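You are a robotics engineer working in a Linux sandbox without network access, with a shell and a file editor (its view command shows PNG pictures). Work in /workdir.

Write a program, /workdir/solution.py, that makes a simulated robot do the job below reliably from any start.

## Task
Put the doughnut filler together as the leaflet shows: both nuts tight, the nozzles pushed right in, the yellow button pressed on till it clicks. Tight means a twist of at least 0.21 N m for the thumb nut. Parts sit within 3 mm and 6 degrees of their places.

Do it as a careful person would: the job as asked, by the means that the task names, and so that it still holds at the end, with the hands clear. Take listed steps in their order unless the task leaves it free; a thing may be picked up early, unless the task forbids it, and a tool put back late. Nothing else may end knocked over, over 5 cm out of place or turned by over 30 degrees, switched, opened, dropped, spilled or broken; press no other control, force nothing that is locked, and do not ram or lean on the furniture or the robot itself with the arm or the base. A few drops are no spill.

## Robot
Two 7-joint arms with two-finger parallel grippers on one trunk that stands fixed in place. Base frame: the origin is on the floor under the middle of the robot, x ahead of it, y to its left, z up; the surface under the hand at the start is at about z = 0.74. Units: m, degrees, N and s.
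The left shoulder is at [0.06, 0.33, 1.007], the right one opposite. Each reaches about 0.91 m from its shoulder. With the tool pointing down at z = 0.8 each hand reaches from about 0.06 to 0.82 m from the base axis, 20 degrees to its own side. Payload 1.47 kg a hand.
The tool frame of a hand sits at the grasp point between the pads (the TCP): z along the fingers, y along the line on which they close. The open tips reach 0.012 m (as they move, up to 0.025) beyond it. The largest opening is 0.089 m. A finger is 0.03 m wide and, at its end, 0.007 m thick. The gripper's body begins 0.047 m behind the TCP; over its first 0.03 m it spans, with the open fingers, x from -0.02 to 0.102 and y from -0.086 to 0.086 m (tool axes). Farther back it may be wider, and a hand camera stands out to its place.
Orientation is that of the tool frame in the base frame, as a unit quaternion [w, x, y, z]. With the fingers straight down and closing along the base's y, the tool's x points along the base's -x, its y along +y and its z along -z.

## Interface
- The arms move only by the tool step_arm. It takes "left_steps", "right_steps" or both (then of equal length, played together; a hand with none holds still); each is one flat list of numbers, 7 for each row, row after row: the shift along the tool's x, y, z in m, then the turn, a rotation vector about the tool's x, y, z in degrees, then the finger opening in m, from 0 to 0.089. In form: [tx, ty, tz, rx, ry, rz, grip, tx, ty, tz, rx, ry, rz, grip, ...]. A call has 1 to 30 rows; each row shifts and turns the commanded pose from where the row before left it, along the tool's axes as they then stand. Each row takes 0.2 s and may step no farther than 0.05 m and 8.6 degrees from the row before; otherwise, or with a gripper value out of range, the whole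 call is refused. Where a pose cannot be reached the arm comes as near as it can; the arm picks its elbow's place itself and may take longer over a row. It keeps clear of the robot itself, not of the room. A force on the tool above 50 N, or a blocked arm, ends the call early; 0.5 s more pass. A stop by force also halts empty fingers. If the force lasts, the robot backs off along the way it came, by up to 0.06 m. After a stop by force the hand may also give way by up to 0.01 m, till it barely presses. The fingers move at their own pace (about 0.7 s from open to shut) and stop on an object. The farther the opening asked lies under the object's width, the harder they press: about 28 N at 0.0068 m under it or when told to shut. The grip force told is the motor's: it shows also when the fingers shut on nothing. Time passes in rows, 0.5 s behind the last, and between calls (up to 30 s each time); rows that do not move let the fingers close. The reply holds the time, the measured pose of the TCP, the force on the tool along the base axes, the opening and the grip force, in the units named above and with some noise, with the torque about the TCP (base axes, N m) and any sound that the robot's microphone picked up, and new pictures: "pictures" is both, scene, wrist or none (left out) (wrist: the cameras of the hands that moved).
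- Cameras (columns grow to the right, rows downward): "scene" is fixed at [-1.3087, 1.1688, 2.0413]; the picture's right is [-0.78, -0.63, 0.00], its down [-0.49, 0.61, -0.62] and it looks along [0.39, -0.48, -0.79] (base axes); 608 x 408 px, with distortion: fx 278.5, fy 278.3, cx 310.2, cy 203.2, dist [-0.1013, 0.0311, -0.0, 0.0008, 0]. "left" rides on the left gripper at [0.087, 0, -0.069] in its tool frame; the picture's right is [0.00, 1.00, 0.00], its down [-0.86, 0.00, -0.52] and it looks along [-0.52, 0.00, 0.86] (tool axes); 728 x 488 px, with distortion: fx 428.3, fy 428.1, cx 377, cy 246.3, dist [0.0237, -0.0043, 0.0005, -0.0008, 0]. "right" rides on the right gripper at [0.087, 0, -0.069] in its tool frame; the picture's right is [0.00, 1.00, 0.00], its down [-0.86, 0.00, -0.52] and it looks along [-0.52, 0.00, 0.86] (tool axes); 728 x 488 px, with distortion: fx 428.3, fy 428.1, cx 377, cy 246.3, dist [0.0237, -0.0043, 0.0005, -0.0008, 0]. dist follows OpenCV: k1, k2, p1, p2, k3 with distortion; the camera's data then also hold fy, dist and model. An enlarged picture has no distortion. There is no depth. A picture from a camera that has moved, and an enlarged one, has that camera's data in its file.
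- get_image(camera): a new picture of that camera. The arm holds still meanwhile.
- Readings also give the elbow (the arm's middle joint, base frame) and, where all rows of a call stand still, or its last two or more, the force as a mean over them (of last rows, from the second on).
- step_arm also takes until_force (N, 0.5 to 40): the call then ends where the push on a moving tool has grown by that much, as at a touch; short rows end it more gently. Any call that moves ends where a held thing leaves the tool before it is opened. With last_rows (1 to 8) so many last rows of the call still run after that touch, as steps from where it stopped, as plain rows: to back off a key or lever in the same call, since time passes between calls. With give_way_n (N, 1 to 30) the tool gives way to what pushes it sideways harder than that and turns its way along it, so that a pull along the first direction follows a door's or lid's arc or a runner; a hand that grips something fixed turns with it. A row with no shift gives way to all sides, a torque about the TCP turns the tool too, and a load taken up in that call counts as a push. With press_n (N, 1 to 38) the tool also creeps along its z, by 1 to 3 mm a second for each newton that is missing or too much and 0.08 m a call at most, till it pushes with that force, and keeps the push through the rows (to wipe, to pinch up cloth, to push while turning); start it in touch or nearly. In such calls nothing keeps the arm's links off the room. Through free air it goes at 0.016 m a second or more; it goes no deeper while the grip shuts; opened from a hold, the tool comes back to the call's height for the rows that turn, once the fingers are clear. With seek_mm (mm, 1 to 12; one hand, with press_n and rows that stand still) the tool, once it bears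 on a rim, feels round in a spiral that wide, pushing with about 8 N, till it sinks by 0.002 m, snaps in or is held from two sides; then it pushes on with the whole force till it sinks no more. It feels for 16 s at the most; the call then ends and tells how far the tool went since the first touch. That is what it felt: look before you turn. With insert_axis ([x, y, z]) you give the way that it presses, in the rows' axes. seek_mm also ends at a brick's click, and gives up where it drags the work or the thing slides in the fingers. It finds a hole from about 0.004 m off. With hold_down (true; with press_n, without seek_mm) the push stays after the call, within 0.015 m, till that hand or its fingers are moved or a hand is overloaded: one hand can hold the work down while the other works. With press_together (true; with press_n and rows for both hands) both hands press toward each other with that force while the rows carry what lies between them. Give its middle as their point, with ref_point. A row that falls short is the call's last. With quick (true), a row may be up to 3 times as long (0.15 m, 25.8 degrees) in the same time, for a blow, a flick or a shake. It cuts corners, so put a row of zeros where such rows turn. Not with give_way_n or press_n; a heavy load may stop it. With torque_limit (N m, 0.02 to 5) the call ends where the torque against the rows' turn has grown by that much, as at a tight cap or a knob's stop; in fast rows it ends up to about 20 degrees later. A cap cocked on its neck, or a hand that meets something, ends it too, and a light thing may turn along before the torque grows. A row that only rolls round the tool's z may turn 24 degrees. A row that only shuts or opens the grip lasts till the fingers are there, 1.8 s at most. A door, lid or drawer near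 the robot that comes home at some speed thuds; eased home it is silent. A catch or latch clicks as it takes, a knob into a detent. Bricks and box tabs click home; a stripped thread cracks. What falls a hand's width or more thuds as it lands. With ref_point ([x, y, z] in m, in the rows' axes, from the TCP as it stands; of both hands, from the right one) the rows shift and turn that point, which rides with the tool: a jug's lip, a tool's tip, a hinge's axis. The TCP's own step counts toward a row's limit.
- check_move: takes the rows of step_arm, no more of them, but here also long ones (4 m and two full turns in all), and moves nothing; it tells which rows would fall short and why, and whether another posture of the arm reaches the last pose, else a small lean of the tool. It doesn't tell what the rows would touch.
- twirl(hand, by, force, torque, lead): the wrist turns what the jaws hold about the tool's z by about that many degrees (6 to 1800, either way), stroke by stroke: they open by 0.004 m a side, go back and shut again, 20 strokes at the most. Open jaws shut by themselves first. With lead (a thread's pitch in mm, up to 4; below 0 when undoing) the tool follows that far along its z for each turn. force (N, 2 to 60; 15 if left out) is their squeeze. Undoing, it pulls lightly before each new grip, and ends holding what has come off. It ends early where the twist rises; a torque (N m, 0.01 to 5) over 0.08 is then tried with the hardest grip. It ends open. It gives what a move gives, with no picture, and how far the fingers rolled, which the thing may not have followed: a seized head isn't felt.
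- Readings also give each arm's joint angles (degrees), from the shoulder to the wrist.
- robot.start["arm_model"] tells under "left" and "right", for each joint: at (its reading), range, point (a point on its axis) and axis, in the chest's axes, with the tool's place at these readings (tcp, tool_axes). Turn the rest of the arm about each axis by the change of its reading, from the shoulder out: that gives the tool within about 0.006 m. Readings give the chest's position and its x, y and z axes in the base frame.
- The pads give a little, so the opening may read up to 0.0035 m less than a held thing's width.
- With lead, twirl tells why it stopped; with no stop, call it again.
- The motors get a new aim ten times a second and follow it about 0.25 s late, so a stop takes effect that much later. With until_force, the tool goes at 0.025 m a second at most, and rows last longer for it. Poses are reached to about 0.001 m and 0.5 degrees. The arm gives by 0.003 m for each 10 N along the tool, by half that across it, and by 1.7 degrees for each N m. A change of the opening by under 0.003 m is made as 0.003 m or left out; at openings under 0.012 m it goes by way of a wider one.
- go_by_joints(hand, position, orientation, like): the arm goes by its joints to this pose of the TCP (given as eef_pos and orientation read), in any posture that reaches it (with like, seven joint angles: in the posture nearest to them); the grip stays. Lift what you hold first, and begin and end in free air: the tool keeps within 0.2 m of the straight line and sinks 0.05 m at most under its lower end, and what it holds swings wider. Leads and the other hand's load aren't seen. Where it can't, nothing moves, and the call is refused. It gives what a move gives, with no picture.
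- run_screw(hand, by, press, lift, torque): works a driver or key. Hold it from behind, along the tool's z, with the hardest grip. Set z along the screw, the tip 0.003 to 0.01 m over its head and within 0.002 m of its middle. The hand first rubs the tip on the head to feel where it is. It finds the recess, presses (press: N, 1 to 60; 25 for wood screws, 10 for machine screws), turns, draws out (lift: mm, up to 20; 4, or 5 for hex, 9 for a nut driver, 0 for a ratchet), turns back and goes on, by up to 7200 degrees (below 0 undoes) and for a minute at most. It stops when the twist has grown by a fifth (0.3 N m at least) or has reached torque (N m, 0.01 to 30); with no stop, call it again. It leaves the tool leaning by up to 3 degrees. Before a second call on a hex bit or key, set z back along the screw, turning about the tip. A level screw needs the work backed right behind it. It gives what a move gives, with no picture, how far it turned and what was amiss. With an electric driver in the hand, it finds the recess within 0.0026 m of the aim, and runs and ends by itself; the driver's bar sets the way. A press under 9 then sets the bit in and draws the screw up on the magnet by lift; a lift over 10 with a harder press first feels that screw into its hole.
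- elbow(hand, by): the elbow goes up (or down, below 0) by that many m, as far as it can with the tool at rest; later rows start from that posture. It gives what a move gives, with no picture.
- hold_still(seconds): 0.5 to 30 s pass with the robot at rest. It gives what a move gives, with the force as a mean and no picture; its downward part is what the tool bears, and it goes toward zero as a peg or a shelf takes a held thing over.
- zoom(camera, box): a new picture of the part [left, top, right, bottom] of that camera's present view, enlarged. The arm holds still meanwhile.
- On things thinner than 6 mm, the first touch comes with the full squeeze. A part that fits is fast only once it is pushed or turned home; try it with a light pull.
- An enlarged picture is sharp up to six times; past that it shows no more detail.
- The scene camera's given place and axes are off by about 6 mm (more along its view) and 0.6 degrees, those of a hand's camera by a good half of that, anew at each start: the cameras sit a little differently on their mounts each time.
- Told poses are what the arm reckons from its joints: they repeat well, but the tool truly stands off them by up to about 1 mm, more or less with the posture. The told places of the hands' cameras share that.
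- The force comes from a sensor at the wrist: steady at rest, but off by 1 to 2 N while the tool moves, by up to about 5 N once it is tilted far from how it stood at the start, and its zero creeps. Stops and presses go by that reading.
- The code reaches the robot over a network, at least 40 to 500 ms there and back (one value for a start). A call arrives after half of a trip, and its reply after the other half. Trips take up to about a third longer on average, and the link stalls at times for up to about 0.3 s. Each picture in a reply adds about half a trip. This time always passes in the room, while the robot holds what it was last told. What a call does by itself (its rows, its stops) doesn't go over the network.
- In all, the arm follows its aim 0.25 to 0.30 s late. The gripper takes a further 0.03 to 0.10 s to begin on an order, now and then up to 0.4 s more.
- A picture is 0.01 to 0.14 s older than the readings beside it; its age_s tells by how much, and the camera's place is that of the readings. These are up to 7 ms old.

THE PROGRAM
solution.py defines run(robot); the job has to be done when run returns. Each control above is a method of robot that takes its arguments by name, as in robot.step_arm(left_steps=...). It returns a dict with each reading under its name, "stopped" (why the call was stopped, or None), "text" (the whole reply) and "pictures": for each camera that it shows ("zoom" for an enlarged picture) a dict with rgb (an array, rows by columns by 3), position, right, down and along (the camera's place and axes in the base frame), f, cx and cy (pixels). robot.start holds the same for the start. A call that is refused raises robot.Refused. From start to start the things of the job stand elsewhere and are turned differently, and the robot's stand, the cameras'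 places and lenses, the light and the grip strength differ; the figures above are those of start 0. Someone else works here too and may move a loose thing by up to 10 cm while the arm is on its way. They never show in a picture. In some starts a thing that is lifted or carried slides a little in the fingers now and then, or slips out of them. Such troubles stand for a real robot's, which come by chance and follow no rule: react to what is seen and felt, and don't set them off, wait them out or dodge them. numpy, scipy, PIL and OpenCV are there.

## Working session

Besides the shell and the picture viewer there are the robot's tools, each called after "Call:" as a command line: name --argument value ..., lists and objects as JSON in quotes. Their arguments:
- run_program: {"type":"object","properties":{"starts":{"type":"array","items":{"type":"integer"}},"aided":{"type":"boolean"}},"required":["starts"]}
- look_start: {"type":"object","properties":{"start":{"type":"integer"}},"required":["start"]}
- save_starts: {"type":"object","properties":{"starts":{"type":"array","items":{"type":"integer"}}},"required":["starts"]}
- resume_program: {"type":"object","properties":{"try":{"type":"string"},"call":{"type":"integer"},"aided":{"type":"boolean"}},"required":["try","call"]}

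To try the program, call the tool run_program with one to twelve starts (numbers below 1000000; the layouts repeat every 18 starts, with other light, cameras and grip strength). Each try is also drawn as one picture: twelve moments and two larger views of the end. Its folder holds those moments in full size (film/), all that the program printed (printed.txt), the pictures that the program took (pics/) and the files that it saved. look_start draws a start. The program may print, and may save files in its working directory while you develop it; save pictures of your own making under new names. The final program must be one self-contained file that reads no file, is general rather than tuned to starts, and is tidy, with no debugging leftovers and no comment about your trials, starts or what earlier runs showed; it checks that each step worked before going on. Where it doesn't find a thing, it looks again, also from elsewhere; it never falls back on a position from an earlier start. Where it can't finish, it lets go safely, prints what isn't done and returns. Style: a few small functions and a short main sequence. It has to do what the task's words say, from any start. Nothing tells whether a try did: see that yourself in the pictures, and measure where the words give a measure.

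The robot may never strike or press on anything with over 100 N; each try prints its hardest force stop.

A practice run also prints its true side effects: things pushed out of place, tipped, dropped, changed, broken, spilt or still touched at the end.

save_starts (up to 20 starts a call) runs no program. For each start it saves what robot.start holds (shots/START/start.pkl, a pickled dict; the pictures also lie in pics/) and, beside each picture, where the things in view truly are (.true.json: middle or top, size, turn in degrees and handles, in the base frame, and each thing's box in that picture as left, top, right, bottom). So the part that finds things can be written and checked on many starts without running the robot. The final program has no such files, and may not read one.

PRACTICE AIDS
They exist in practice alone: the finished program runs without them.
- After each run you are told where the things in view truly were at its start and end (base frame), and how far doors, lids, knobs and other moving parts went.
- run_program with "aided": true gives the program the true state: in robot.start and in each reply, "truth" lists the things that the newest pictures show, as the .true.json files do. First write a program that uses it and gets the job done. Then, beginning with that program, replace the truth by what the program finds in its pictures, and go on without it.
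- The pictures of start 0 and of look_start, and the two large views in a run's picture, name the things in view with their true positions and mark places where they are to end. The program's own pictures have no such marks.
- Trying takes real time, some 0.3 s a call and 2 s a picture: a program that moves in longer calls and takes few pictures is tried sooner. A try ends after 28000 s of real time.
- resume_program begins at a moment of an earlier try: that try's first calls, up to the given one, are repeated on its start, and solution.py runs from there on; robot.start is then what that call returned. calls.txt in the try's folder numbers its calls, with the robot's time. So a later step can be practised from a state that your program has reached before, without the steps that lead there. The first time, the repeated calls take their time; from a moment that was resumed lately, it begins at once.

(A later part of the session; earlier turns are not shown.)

Call:
run_program --starts '[224,225,226,227,228,229,230,231,232,233,234,235]'

```text
start 224: the program ran to its end; ended at 2182 s after 625 calls; force stops 0; side effects: none; picture: runs/034_start224/film.png
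truly, at the start (base frame, m): doughnut filler base middle [0.644, 0.091, 0.804], turned -48.0 degrees; drip pan middle [0.564, -0.162, 0.772], turned -90.0 degrees; pump block middle [0.752, 0.368, 0.783], turned -90.0 degrees; red valve middle [0.567, -0.292, 0.775], turned -90.0 degrees; green sleeve middle [0.642, -0.292, 0.778], turned -90.0 degrees; gasket middle [0.564, 0.368, 0.771], turned -90.0 degrees; head plate middle [0.656, 0.368, 0.782], turned -90.0 degrees; custard hopper middle [0.787, -0.419, 0.781], turned -124.0 degrees; hopper lid middle [0.797, -0.142, 0.78], turned -90.0 degrees; plunger middle [0.702, -0.242, 0.792], turned -90.0 degrees; filling nozzle middle [0.832, 0.438, 0.779], turned 0.0 degrees; filling nozzle middle [0.832, 0.31, 0.779], turned 0.0 degrees; thumb nut middle [0.642, -0.122, 0.77], turned -90.0 degrees; thumb nut middle [0.642, -0.197, 0.77], turned -90.0 degrees; plunger button middle [0.7, -0.162, 0.776], turned -90.0 degrees; drying board middle [0.692, -0.212, 0.751], turned -90.0 degrees
truly, at the end (base frame, m): doughnut filler base middle [0.612, 0.091, 0.804], turned -46.0 degrees; drip pan middle [0.583, 0.064, 0.778], turned 133.0 degrees; pump block middle [0.641, 0.118, 0.821], turned -46.0 degrees; red valve middle [0.618, 0.143, 0.839], turned -46.0 degrees; green sleeve middle [0.67, 0.089, 0.842], turned -42.0 degrees; gasket middle [0.641, 0.118, 0.843], turned -46.0 degrees; head plate middle [0.641, 0.118, 0.857], turned -46.0 degrees; custard hopper middle [0.618, 0.142, 0.924], turned 70.0 degrees; hopper lid middle [0.618, 0.141, 1.007], turned -57.0 degrees; plunger middle [0.67, 0.09, 0.874], turned -65.0 degrees; filling nozzle middle [0.623, 0.058, 0.812], turned -48.0 degrees; filling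 nozzle middle [0.58, 0.104, 0.812], turned -44.0 degrees; thumb nut middle [0.587, 0.175, 0.868], turned -71.0 degrees; thumb nut middle [0.695, 0.062, 0.868], turned -92.0 degrees; plunger button middle [0.67, 0.09, 0.925], turned -76.0 degrees
nozzle 2: the nozzle 2 slipped out of the fingers
nozzle 2: no hand can get at the nozzle 2
nozzle 2: no hand can get at the nozzle 2
nozzle 2: no hand can get at the nozzle 2
nozzle 2: no hand can get at the nozzle 2
hopper: the hopper is not where it was
hopper: the fingers met something on the way to the hopper

start 225: the program ran to its end; ended at 1078 s after 363 calls; force stops 0; side effects: none; picture: runs/034_start225/film.png
truly, at the start (base frame, m): doughnut filler base middle [0.536, 0.288, 0.804], turned -155.0 degrees; drip pan middle [0.45, 0.005, 0.772], turned -91.0 degrees; pump block middle [0.634, 0.569, 0.783], turned -91.0 degrees; red valve middle [0.451, -0.125, 0.775], turned -91.0 degrees; green sleeve middle [0.526, -0.126, 0.778], turned -91.0 degrees; gasket middle [0.446, 0.573, 0.771], turned -91.0 degrees; head plate middle [0.538, 0.571, 0.782], turned -91.0 degrees; custard hopper middle [0.681, -0.119, 0.817], turned -91.0 degrees; hopper lid middle [0.683, 0.021, 0.78], turned -91.0 degrees; plunger middle [0.587, -0.077, 0.792], turned -91.0 degrees; filling nozzle middle [0.715, 0.637, 0.779], turned -1.0 degrees; filling nozzle middle [0.713, 0.509, 0.779], turned -1.0 degrees; thumb nut middle [0.529, 0.044, 0.77], turned -91.0 degrees; thumb nut middle [0.528, -0.031, 0.77], turned -91.0 degrees; plunger button middle [0.586, 0.003, 0.776], turned -91.0 degrees; drying board middle [0.577, -0.047, 0.751], turned -91.0 degrees
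truly, at the end (base frame, m): doughnut filler base middle [0.536, 0.288, 0.804], turned -155.0 degrees; drip pan middle [0.519, 0.325, 0.778], turned -155.0 degrees; pump block middle [0.552, 0.251, 0.821], turned -155.0 degrees; green sleeve middle [0.517, 0.234, 0.842], turned -93.0 degrees; head plate middle [0.554, 0.251, 0.857], turned -155.0 degrees; custard hopper middle [0.584, 0.265, 0.924], turned 85.0 degrees; hopper lid middle [0.584, 0.266, 1.007], turned -80.0 degrees; plunger middle [0.517, 0.234, 0.874], turned 87.0 degrees; filling nozzle middle [0.501, 0.287, 0.812], turned -154.0 degrees; filling nozzle middle [0.559, 0.314, 0.812], turned -154.0 degrees; thumb nut middle [0.624, 0.284, 0.868], turned -84.0 degrees; thumb nut middle [0.482, 0.219, 0.868], turned -172.0 degrees; plunger button middle [0.517, 0.234, 0.925], turned -155.0 degrees

start 226: the program ran to its end; ended at 1209 s after 434 calls; force stops 0; side effects: none; picture: runs/034_start226/film.png
truly, at the start (base frame, m): doughnut filler base middle [0.636, -0.009, 0.804], turned -79.0 degrees; drip pan middle [0.553, -0.294, 0.772], turned -77.0 degrees; pump block middle [0.724, 0.277, 0.783], turned -91.0 degrees; red valve middle [0.584, -0.42, 0.775], turned -77.0 degrees; green sleeve middle [0.657, -0.404, 0.778], turned -77.0 degrees; gasket middle [0.536, 0.279, 0.771], turned -91.0 degrees; head plate middle [0.628, 0.278, 0.782], turned -91.0 degrees; custard hopper middle [0.747, -0.452, 0.813], turned 91.0 degrees; hopper lid middle [0.776, -0.224, 0.78], turned -77.0 degrees; plunger middle [0.705, -0.342, 0.792], turned -77.0 degrees; filling nozzle middle [0.803, 0.217, 0.779], turned -1.0 degrees; thumb nut middle [0.62, -0.238, 0.77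], turned -77.0 degrees; thumb nut middle [0.637, -0.311, 0.77], turned -77.0 degrees; plunger button middle [0.686, -0.265, 0.776], turned -77.0 degrees; drying board middle [0.689, -0.315, 0.751], turned -77.0 degrees
truly, at the end (base frame, m): doughnut filler base middle [0.636, -0.009, 0.804], turned -79.0 degrees; drip pan middle [0.597, -0.016, 0.778], turned 102.0 degrees; pump block middle [0.676, 0.0, 0.821], turned -79.0 degrees; red valve middle [0.669, 0.033, 0.839], turned -34.0 degrees; green sleeve middle [0.684, -0.04, 0.842], turned -83.0 degrees; gasket middle [0.676, -0.001, 0.843], turned -79.0 degrees; head plate middle [0.675, -0.002, 0.857], turned -79.0 degrees; hopper lid middle [0.669, 0.032, 1.007], turned -64.0 degrees; plunger middle [0.684, -0.04, 0.874], turned -48.0 degrees; filling nozzle middle [0.629, -0.042, 0.813], turned -78.0 degrees; filling nozzle middle [0.617, 0.02, 0.812], turned -77.0 degrees; thumb nut middle [0.66, 0.075, 0.868], turned -64.0 degrees; thumb nut middle [0.691, -0.078, 0.868], turned -22.0 degrees; plunger button middle [0.684, -0.04, 0.925], turned -64.0 degrees
truly, parts that move: cream mailer front wall turns from 90 (shut) to 0 (open) degrees: 0 at the start, 0 to 0 on the way, 0 at the end
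sleeve: the fingers met something on the way to the sleeve
gasket: the gasket does not sit in its place
hopper: the hopper is not where it was

start 227: the program ran to its end; ended at 1056 s after 377 calls; force stops 0; side effects: none; picture: runs/034_start227/film.png
truly, at the start (base frame, m): doughnut filler base middle [0.399, 0.001, 0.804], turned 3.0 degrees; drip pan middle [0.323, -0.238, 0.772], turned -97.0 degrees; pump block middle [0.537, 0.262, 0.783], turned -84.0 degrees; red valve middle [0.309, -0.367, 0.775], turned -97.0 degrees; green sleeve middle [0.384, -0.377, 0.778], turned -97.0 degrees; gasket middle [0.35, 0.241, 0.771], turned -84.0 degrees; head plate middle [0.442, 0.251, 0.782], turned -84.0 degrees; custard hopper middle [0.539, -0.386, 0.817], turned -97.0 degrees; hopper lid middle [0.556, -0.247, 0.78], turned -97.0 degrees; plunger middle [0.45, -0.335, 0.792], turned -97.0 degrees; filling nozzle middle [0.609, 0.34, 0.779], turned 6.0 degrees; filling nozzle middle [0.623, 0.213, 0.779], turned 6.0 degrees; thumb nut middle [0.405, -0.208, 0.77], turned -97.0 degrees; thumb nut middle [0.396, -0.282, 0.77], turned -97.0 degrees; plunger button middle [0.458, -0.255, 0.776], turned -97.0 degrees; drying board middle [0.443, -0.304, 0.751], turned -97.0 degrees
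truly, at the end (base frame, m): doughnut filler base middle [0.399, 0.001, 0.804], turned 3.0 degrees; drip pan middle [0.402, -0.04, 0.778], turned -177.0 degrees; pump block middle [0.397, 0.041, 0.821], turned 3.0 degrees; green sleeve middle [0.437, 0.043, 0.842], turned 91.0 degrees; gasket middle [0.397, 0.041, 0.843], turned 3.0 degrees; head plate middle [0.397, 0.041, 0.857], turned 3.0 degrees; custard hopper middle [0.363, 0.038, 0.924], turned 3.0 degrees; hopper lid middle [0.362, 0.038, 1.007], turned 48.0 degrees; plunger middle [0.437, 0.043, 0.874], turned -27.0 degrees; filling nozzle middle [0.432, -0.011, 0.812], turned 3.0 degrees; filling nozzle middle [0.368, -0.015, 0.812], turned 3.0 degrees; thumb nut middle [0.319, 0.037, 0.868], turned -8.0 degrees; thumb nut middle [0.475, 0.045, 0.868], turned -8.0 degrees; plunger button middle [0.437, 0.043, 0.925], turned -26.0 degrees; checked napkin middle [0.392, 0.583, 0.758], its own corners [[0.469, 0.646, 0.741], [0.398, 0.59, 0.741], [0.441, 0.477, 0.741], [0.282, 0.631, 0.741]], 29% lying open; drying board middle [0.478, 0.255, 0.761], turned -84.0 degrees
gasket: the gasket slipped out of the fingers

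start 228: the program ran to its end; ended at 1645 s after 501 calls; force stops 0; side effects: none; picture: runs/034_start228/film.png
truly, at the start (base frame, m): doughnut filler base middle [0.547, 0.076, 0.804], turned -115.0 degrees; drip pan middle [0.473, -0.197, 0.772], turned -94.0 degrees; pump block middle [0.67, 0.369, 0.783], turned -89.0 degrees; red valve middle [0.467, -0.327, 0.775], turned -94.0 degrees; green sleeve middle [0.542, -0.332, 0.778], turned -94.0 degrees; gasket middle [0.482, 0.367, 0.771], turned -89.0 degrees; head plate middle [0.574, 0.368, 0.782], turned -89.0 degrees; custard hopper middle [0.697, -0.332, 0.817], turned -94.0 degrees; hopper lid middle [0.706, -0.193, 0.78], turned -94.0 degrees; plunger middle [0.605, -0.286, 0.792], turned -94.0 degrees; filling nozzle middle [0.749, 0.439, 0.779], turned 1.0 degrees; filling nozzle middle [0.75, 0.311, 0.779], turned 1.0 degrees; thumb nut middle [0.553, -0.162, 0.77], turned -94.0 degrees; thumb nut middle [0.548, -0.237, 0.77], turned -94.0 degrees; plunger button middle [0.608, -0.206, 0.776], turned -94.0 degrees; drying board middle [0.61, 0.368, 0.761], turned -89.0 degrees
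truly, at the end (base frame, m): doughnut filler base middle [0.547, 0.076, 0.804], turned -115.0 degrees; drip pan middle [0.511, 0.093, 0.778], turned 66.0 degrees; pump block middle [0.583, 0.059, 0.821], turned -115.0 degrees; head plate middle [0.583, 0.059, 0.857], turned -115.0 degrees; custard hopper middle [0.598, 0.089, 0.924], turned -40.0 degrees; hopper lid middle [0.597, 0.09, 1.007], turned -85.0 degrees; filling nozzle middle [0.521, 0.053, 0.812], turned -115.0 degrees; filling nozzle middle [0.547, 0.111, 0.812], turned -115.0 degrees; thumb nut middle [0.55, -0.011, 0.868], turned 160.0 degrees; plunger button middle [0.566, 0.023, 0.925], turned -40.0 degrees
lid: the lid is not between the fingers
lid: the filler is not where it was

start 229: the program ran to its end; ended at 1072 s after 365 calls; force stops 0; side effects: none; picture: runs/034_start229/film.png
truly, at the start (base frame, m): doughnut filler base middle [0.451, -0.006, 0.804], turned -89.0 degrees; drip pan middle [0.288, -0.245, 0.772], turned -91.0 degrees; pump block middle [0.56, 0.329, 0.783], turned -91.0 degrees; gasket middle [0.372, 0.332, 0.771], turned -91.0 degrees; head plate middle [0.464, 0.331, 0.782], turned -91.0 degrees; custard hopper middle [0.519, -0.37, 0.817], turned -91.0 degrees; hopper lid middle [0.522, -0.23, 0.78], turned -91.0 degrees; plunger middle [0.425, -0.328, 0.792], turned -91.0 degrees; filling nozzle middle [0.639, 0.27, 0.779], turned -1.0 degrees; thumb nut middle [0.367, -0.207, 0.77], turned -91.0 degrees; plunger button middle [0.424, -0.248, 0.776], turned -91.0 degrees; drying board middle [0.415, -0.298, 0.751], turned -91.0 degrees; drying board middle [0.5, 0.33, 0.761], turned -91.0 degrees
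truly, at the end (base frame, m): doughnut filler base middle [0.45, -0.006, 0.804], turned -89.0 degrees; drip pan middle [0.411, -0.006, 0.778], turned 91.0 degrees; pump block middle [0.491, -0.005, 0.821], turned -89.0 degrees; red valve middle [0.49, 0.028, 0.839], turned -15.0 degrees; green sleeve middle [0.491, -0.045, 0.842], turned 62.0 degrees; gasket middle [0.49, -0.005, 0.843], turned -89.0 degrees; head plate middle [0.49, -0.006, 0.857], turned -89.0 degrees; custard hopper middle [0.488, 0.028, 0.924], turned -59.0 degrees; hopper lid middle [0.489, 0.027, 1.007], turned -134.0 degrees; plunger middle [0.492, -0.046, 0.874], turned -74.0 degrees; filling nozzle middle [0.437, -0.038, 0.812], turned -89.0 degrees; filling nozzle middle [0.436, 0.026, 0.812], turned -89.0 degrees; thumb nut middle [0.489, 0.073, 0.868], turned -176.0 degrees; thumb nut middle [0.492, -0.083, 0.868], turned -25.0 degrees; plunger button middle [0.492, -0.046, 0.925], turned -75.0 degrees; checked napkin middle [0.392, 0.583, 0.758], its own corners [[0.469, 0.646, 0.741], [0.398, 0.59, 0.741], [0.441, 0.477, 0.741], [0.282, 0.631, 0.741]], 29% lying open

start 230: the program ran to its end; ended at 1168 s after 429 calls; force stops 0; side effects: none; picture: runs/034_start230/film.png
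truly, at the start (base frame, m): doughnut filler base middle [0.545, 0.025, 0.804], turned -29.0 degrees; drip pan middle [0.41, -0.213, 0.772], turned -89.0 degrees; pump block middle [0.624, 0.312, 0.783], turned -93.0 degrees; red valve middle [0.416, -0.343, 0.775], turned -89.0 degrees; green sleeve middle [0.491, -0.341, 0.778], turned -89.0 degrees; gasket middle [0.436, 0.321, 0.771], turned -93.0 degrees; head plate middle [0.528, 0.317, 0.782], turned -93.0 degrees; custard hopper middle [0.657, -0.461, 0.781], turned 177.0 degrees; hopper lid middle [0.642, -0.188, 0.78], turned -89.0 degrees; plunger middle [0.55, -0.29, 0.792], turned -89.0 degrees; filling nozzle middle [0.707, 0.378, 0.779], turned -3.0 degrees; filling nozzle middle [0.701, 0.25, 0.779], turned -3.0 degrees; thumb nut middle [0.487, -0.171, 0.77], turned -89.0 degrees; thumb nut middle [0.489, -0.246, 0.77], turned -89.0 degrees; plunger button middle [0.546, -0.21, 0.776], turned -89.0 degrees; drying board middle [0.539, -0.26, 0.751], turned -89.0 degrees
truly, at the end (base frame, m): doughnut filler base middle [0.545, 0.025, 0.804], turned -29.0 degrees; drip pan middle [0.527, -0.01, 0.778], turned 151.0 degrees; pump block middle [0.565, 0.06, 0.821], turned -29.0 degrees; green sleeve middle [0.599, 0.041, 0.842], turned -58.0 degrees; head plate middle [0.564, 0.06, 0.857], turned -29.0 degrees; custard hopper middle [0.535, 0.076, 0.924], turned -83.0 degrees; hopper lid middle [0.535, 0.077, 1.007], turned -77.0 degrees; plunger middle [0.6, 0.041, 0.874], turned -179.0 degrees; filling nozzle middle [0.567, -0.003, 0.812], turned -28.0 degrees; filling nozzle middle [0.511, 0.027, 0.812], turned -28.0 degrees; thumb nut middle [0.496, 0.098, 0.868], turned -40.0 degrees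; thumb nut middle [0.632, 0.023, 0.868], turned -128.0 degrees; plunger button middle [0.6, 0.041, 0.925], turned -133.0 degrees; checked napkin middle [0.492, 0.583, 0.758], its own corners [[0.568, 0.646, 0.741], [0.497, 0.59, 0.741], [0.541, 0.477, 0.741], [0.381, 0.631, 0.741]], 29% lying open
hopper: the hopper is not where it was
hopper: the hopper does not sit in its place

start 231: the program ran to its end; ended at 1012 s after 357 calls; force stops 0; side effects: none; picture: runs/034_start231/film.png
truly, at the start (base frame, m): doughnut filler base middle [0.558, -0.036, 0.804], turned -144.0 degrees; drip pan middle [0.436, -0.27, 0.772], turned -90.0 degrees; pump block middle [0.643, 0.267, 0.783], turned -82.0 degrees; red valve middle [0.438, -0.4, 0.775], turned -90.0 degrees; green sleeve middle [0.513, -0.4, 0.778], turned -90.0 degrees; gasket middle [0.457, 0.24, 0.771], turned -82.0 degrees; head plate middle [0.548, 0.253, 0.782], turned -82.0 degrees; custard hopper middle [0.668, -0.391, 0.817], turned -90.0 degrees; hopper lid middle [0.669, -0.251, 0.78], turned -90.0 degrees; plunger middle [0.573, -0.351, 0.792], turned -90.0 degrees; filling nozzle middle [0.712, 0.348, 0.779], turned 8.0 degrees; filling nozzle middle [0.731, 0.221, 0.779], turned 8.0 degrees; thumb nut middle [0.514, -0.23, 0.77], turned -90.0 degrees; thumb nut middle [0.514, -0.305, 0.77], turned -90.0 degrees; plunger button middle [0.572, -0.271, 0.776], turned -90.0 degrees; drying board middle [0.563, -0.32, 0.751], turned -90.0 degrees
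truly, at the end (base frame, m): doughnut filler base middle [0.558, -0.036, 0.804], turned -144.0 degrees; drip pan middle [0.535, -0.003, 0.778], turned -144.0 degrees; pump block middle [0.581, -0.069, 0.821], turned -144.0 degrees; red valve middle [0.608, -0.049, 0.839], turned 173.0 degrees; green sleeve middle [0.55, -0.092, 0.842], turned -129.0 degrees; gasket middle [0.581, -0.069, 0.843], turned -144.0 degrees; head plate middle [0.582, -0.068, 0.857], turned -144.0 degrees; custard hopper middle [0.61, -0.048, 0.924], turned 5.0 degrees; hopper lid middle [0.611, -0.048, 1.007], turned -129.0 degrees; filling nozzle middle [0.524, -0.044, 0.812], turned -144.0 degrees; filling nozzle middle [0.575, -0.006, 0.812], turned -144.0 degrees; thumb nut middle [0.518, -0.114, 0.868], turned -101.0 degrees; plunger button middle [0.55, -0.092, 0.925], turned 51.0 degrees; checked napkin middle [0.542, 0.533, 0.758], its own corners [[0.618, 0.596, 0.741], [0.547, 0.54, 0.741], [0.591, 0.427, 0.741], [0.431, 0.581, 0.741]], 29% lying open; drying board middle [0.563, -0.32, 0.751], turned -90.0 degrees

start 232: the program ran to its end; ended at 1046 s after 373 calls; force stops 0; side effects: none; picture: runs/034_start232/film.png
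truly, at the start (base frame, m): doughnut filler base middle [0.529, 0.379, 0.804], turned 40.0 degrees; drip pan middle [0.354, 0.087, 0.772], turned -85.0 degrees; pump block middle [0.603, 0.66, 0.783], turned -91.0 degrees; red valve middle [0.368, -0.042, 0.775], turned -85.0 degrees; green sleeve middle [0.443, -0.036, 0.778], turned -85.0 degrees; gasket middle [0.415, 0.663, 0.771], turned -91.0 degrees; head plate middle [0.507, 0.662, 0.782], turned -91.0 degrees; custard hopper middle [0.596, -0.013, 0.817], turned -85.0 degrees; hopper lid middle [0.584, 0.127, 0.78], turned -85.0 degrees; plunger middle [0.498, 0.019, 0.792], turned -85.0 degrees; filling nozzle middle [0.684, 0.729, 0.779], turned -1.0 degrees; filling nozzle middle [0.682, 0.601, 0.779], turned -1.0 degrees; thumb nut middle [0.428, 0.133, 0.77], turned -85.0 degrees; thumb nut middle [0.435, 0.059, 0.77], turned -85.0 degrees; plunger button middle [0.49, 0.098, 0.776], turned -85.0 degrees; drying board middle [0.543, 0.661, 0.761], turned -91.0 degrees
truly, at the end (base frame, m): doughnut filler base middle [0.528, 0.379, 0.804], turned 40.0 degrees; drip pan middle [0.554, 0.349, 0.778], turned 39.0 degrees; pump block middle [0.503, 0.409, 0.821], turned 40.0 degrees; green sleeve middle [0.534, 0.435, 0.842], turned -138.0 degrees; head plate middle [0.503, 0.411, 0.857], turned 40.0 degrees; custard hopper middle [0.477, 0.388, 0.924], turned -81.0 degrees; hopper lid middle [0.478, 0.387, 1.007], turned -80.0 degrees; plunger middle [0.534, 0.436, 0.874], turned -5.0 degrees; filling nozzle middle [0.561, 0.388, 0.813], turned 40.0 degrees; filling nozzle middle [0.512, 0.347, 0.812], turned 39.0 degrees; thumb nut middle [0.443, 0.36, 0.868], turned 118.0 degrees; thumb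 nut middle [0.563, 0.46, 0.868], turned 23.0 degrees; plunger button middle [0.534, 0.436, 0.925], turned -5.0 degrees
pan: the pan is not where it was

start 233: the program ran to its end; ended at 1022 s after 342 calls; force stops 0; side effects: none; picture: runs/034_start233/film.png
truly, at the start (base frame, m): doughnut filler base middle [0.53, 0.169, 0.804], turned -3.0 degrees; drip pan middle [0.404, -0.132, 0.772], turned -89.0 degrees; pump block middle [0.606, 0.42, 0.783], turned -89.0 degrees; red valve middle [0.408, -0.262, 0.775], turned -89.0 degrees; green sleeve middle [0.483, -0.261, 0.778], turned -89.0 degrees; gasket middle [0.418, 0.418, 0.771], turned -89.0 degrees; head plate middle [0.51, 0.419, 0.782], turned -89.0 degrees; custard hopper middle [0.638, -0.249, 0.817], turned -89.0 degrees; hopper lid middle [0.637, -0.109, 0.78], turned -89.0 degrees; plunger middle [0.543, -0.211, 0.792], turned -89.0 degrees; filling nozzle middle [0.685, 0.49, 0.779], turned 1.0 degrees; filling nozzle middle [0.686, 0.362, 0.779], turned 1.0 degrees; thumb nut middle [0.481, -0.091, 0.77], turned -89.0 degrees; thumb nut middle [0.482, -0.166, 0.77], turned -89.0 degrees; plunger button middle [0.54, -0.131, 0.776], turned -89.0 degrees; drying board middle [0.532, -0.181, 0.751], turned -89.0 degrees
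truly, at the end (base frame, m): doughnut filler base middle [0.53, 0.169, 0.804], turned -3.0 degrees; drip pan middle [0.527, 0.129, 0.778], turned 177.0 degrees; pump block middle [0.532, 0.21, 0.821], turned -3.0 degrees; red valve middle [0.498, 0.211, 0.839], turned 27.0 degrees; green sleeve middle [0.572, 0.208, 0.842], turned 146.0 degrees; gasket middle [0.532, 0.21, 0.843], turned -3.0 degrees; head plate middle [0.532, 0.209, 0.857], turned -3.0 degrees; custard hopper middle [0.498, 0.211, 0.924], turned -48.0 degrees; hopper lid middle [0.498, 0.212, 1.007], turned -61.0 degrees; plunger middle [0.573, 0.208, 0.874], turned 147.0 degrees; filling nozzle middle [0.561, 0.155, 0.812], turned -3.0 degrees; filling nozzle middle [0.497, 0.157, 0.812], turned -2.0 degrees; thumb nut middle [0.454, 0.213, 0.868], turned -23.0 degrees; thumb nut middle [0.61, 0.206, 0.868], turned -19.0 degrees; plunger button middle [0.573, 0.208, 0.925], turned 147.0 degrees; drying board middle [0.546, 0.419, 0.761], turned -89.0 degrees

start 234: the program ran to its end; ended at 890 s after 274 calls; force stops 0; side effects: none; picture: runs/034_start234/film.png
truly, at the start (base frame, m): doughnut filler base middle [0.385, -0.032, 0.804], turned -142.0 degrees; drip pan middle [0.275, -0.278, 0.772], turned -94.0 degrees; pump block middle [0.5, 0.26, 0.783], turned -92.0 degrees; green sleeve middle [0.343, -0.414, 0.778], turned -94.0 degrees; gasket middle [0.312, 0.265, 0.771], turned -92.0 degrees; head plate middle [0.404, 0.263, 0.782], turned -92.0 degrees; custard hopper middle [0.499, -0.414, 0.817], turned -94.0 degrees; hopper lid middle [0.509, -0.275, 0.78], turned -94.0 degrees; plunger middle [0.407, -0.368, 0.792], turned -94.0 degrees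; filling nozzle middle [0.582, 0.327, 0.779], turned -2.0 degrees; filling nozzle middle [0.579, 0.199, 0.779], turned -2.0 degrees; thumb nut middle [0.355, -0.244, 0.77], turned -94.0 degrees; thumb nut middle [0.35, -0.319, 0.77], turned -94.0 degrees; plunger button middle [0.41, -0.288, 0.776], turned -94.0 degrees; drying board middle [0.399, -0.337, 0.751], turned -94.0 degrees; drying board middle [0.44, 0.262, 0.761], turned -92.0 degrees
truly, at the end (base frame, m): doughnut filler base middle [0.385, -0.032, 0.804], turned -142.0 degrees; drip pan middle [0.36, 0.0, 0.778], turned -142.0 degrees; pump block middle [0.408, -0.064, 0.821], turned -143.0 degrees; red valve middle [0.436, -0.044, 0.839], turned -97.0 degrees; green sleeve middle [0.378, -0.088, 0.842], turned -143.0 degrees; gasket middle [0.41, -0.063, 0.843], turned -142.0 degrees; head plate middle [0.408, -0.064, 0.857], turned -142.0 degrees; custard hopper middle [0.499, -0.414, 0.817], turned -94.0 degrees; hopper lid middle [0.509, -0.275, 0.78], turned -94.0 degrees; plunger middle [0.407, -0.368, 0.792], turned -94.0 degrees; filling nozzle middle [0.583, 0.327, 0.779], turned -2.0 degrees; filling nozzle middle [0.579, 0.199, 0.779], turned -2.0 degrees; thumb nut middle [0.471, -0.016, 0.87], turned 142.0 degrees; thumb nut middle [0.348, -0.112, 0.869], turned -13.0 degrees; plunger button middle [0.41, -0.288, 0.776], turned -94.0 degrees; drying board middle [0.399, -0.337, 0.751], turned -94.0 degrees
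block: the block is not where it was
nut 2: the nut 2 did not get tight (the arm has no room for the strokes)
nut 2: the right hand did not arrive (out of reach)
nut 2: the right hand did not arrive (out of reach)
nut 2: the right hand did not arrive (out of reach)
nut 2: the right hand did not arrive (out of reach)
nut 2: the right hand did not arrive (out of reach)
Not finished: the nut 2 could not be dealt with. Still to be fitted: nut 2, nut 1, nozzle 1, nozzle 2, plunger, button, hopper, lid.

start 235: the program ran to its end; ended at 1469 s after 473 calls; force stops 0; side effects: none; picture: runs/034_start235/film.png
truly, at the start (base frame, m): doughnut filler base middle [0.376, -0.289, 0.804], turned 179.0 degrees; drip pan middle [0.328, -0.502, 0.772], turned -102.0 degrees; pump block middle [0.497, -0.01, 0.783], turned -85.0 degrees; red valve middle [0.303, -0.63, 0.775], turned -102.0 degrees; green sleeve middle [0.377, -0.645, 0.778], turned -102.0 degrees; gasket middle [0.31, -0.026, 0.771], turned -85.0 degrees; head plate middle [0.401, -0.018, 0.782], turned -85.0 degrees; custard hopper middle [0.53, -0.668, 0.817], turned -102.0 degrees; hopper lid middle [0.56, -0.531, 0.78], turned -102.0 degrees; plunger middle [0.446, -0.609, 0.792], turned -102.0 degrees; filling nozzle middle [0.571, 0.066, 0.779], turned 5.0 degrees; filling nozzle middle [0.582, -0.062, 0.779], turned 5.0 degrees; thumb nut middle [0.412, -0.479, 0.77], turned -102.0 degrees; thumb nut middle [0.397, -0.552, 0.77], turned -102.0 degrees; plunger button middle [0.461, -0.53, 0.776], turned -102.0 degrees; drying board middle [0.437, -0.015, 0.761], turned -85.0 degrees
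truly, at the end (base frame, m): doughnut filler base middle [0.375, -0.29, 0.804], turned 179.0 degrees; drip pan middle [0.376, -0.25, 0.778], turned 179.0 degrees; pump block middle [0.374, -0.329, 0.821], turned 179.0 degrees; red valve middle [0.409, -0.33, 0.839], turned 173.0 degrees; green sleeve middle [0.335, -0.329, 0.842], turned 77.0 degrees; gasket middle [0.375, -0.329, 0.843], turned 179.0 degrees; head plate middle [0.375, -0.329, 0.857], turned 179.0 degrees; custard hopper middle [0.409, -0.33, 0.924], turned 100.0 degrees; hopper lid middle [0.408, -0.33, 1.007], turned 104.0 degrees; filling nozzle middle [0.343, -0.275, 0.812], turned 180.0 degrees; filling nozzle middle [0.407, -0.275, 0.812], turned 179.0 degrees; thumb nut middle [0.297, -0.329, 0.868], turned 170.0 degrees; plunger button middle [0.335, -0.329, 0.925], turned -121.0 degrees; checked napkin middle [0.392, 0.283, 0.758], its own corners [[0.469, 0.346, 0.741], [0.398, 0.29, 0.741], [0.441, 0.177, 0.741], [0.282, 0.331, 0.741]], 29% lying open; drying board middle [0.442, -0.578, 0.751], turned -102.0 degrees
valve: the valve slipped out of the fingers
sleeve: the sleeve does not go on
nut 2: the nut 2 did not get tight (the arm was blocked (arm near the robot's body); the commanded pose is now the measured one)
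nut 2: the nut 2 did not get tight (the arm was blocked (arm near the robot's body); the commanded pose is now the measured one)
```

```bash
cd /workdir; ls; ls runs | tail -20; ls runs/034_start234 runs/034_start234/film; cat runs/034_start234/printed.txt | tail -30; wc -l src/*.py solution.py
```

```text
dev
pics
runs
shots
solution.py
src
src_018
src_bak_021
src_bak_024
src_bak_029
src_bak_031
src_v1
src_v2
start0
031_start219
031_start220
031_start221
031_start222
031_start223
032_start212
032_start220
033_start212
034_start224
034_start225
034_start226
034_start227
034_start228
034_start229
034_start230
034_start231
034_start232
034_start233
034_start234
034_start235
runs/034_start234:
calls.txt
film
film.png
pics
printed.txt
solution.py

runs/034_start234/film:
00_0s.png
01_28s.png
02_57s.png
03_82s.png
04_138s.png
05_178s.png
06_270s.png
07_346s.png
08_429s.png
09_536s.png
10_734s.png
11_890s.png
block: the block is not where it was
nut 2: the nut 2 did not get tight (the arm has no room for the strokes)
nut 2: the right hand did not arrive (out of reach)
nut 2: the right hand did not arrive (out of reach)
nut 2: the right hand did not arrive (out of reach)
nut 2: the right hand did not arrive (out of reach)
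nut 2: the right hand did not arrive (out of reach)
Not finished: the nut 2 could not be dealt with. Still to be fitted: nut 2, nut 1, nozzle 1, nozzle 2, plunger, button, hopper, lid.
   192 src/a_geo.py
   190 src/b_parts.py
   288 src/c_vision.py
   165 src/d_arm.py
   285 src/e_survey.py
   215 src/f_plan.py
   529 src/g_task.py
    54 src/z_dev.py
  1818 solution.py
  3736 total
```

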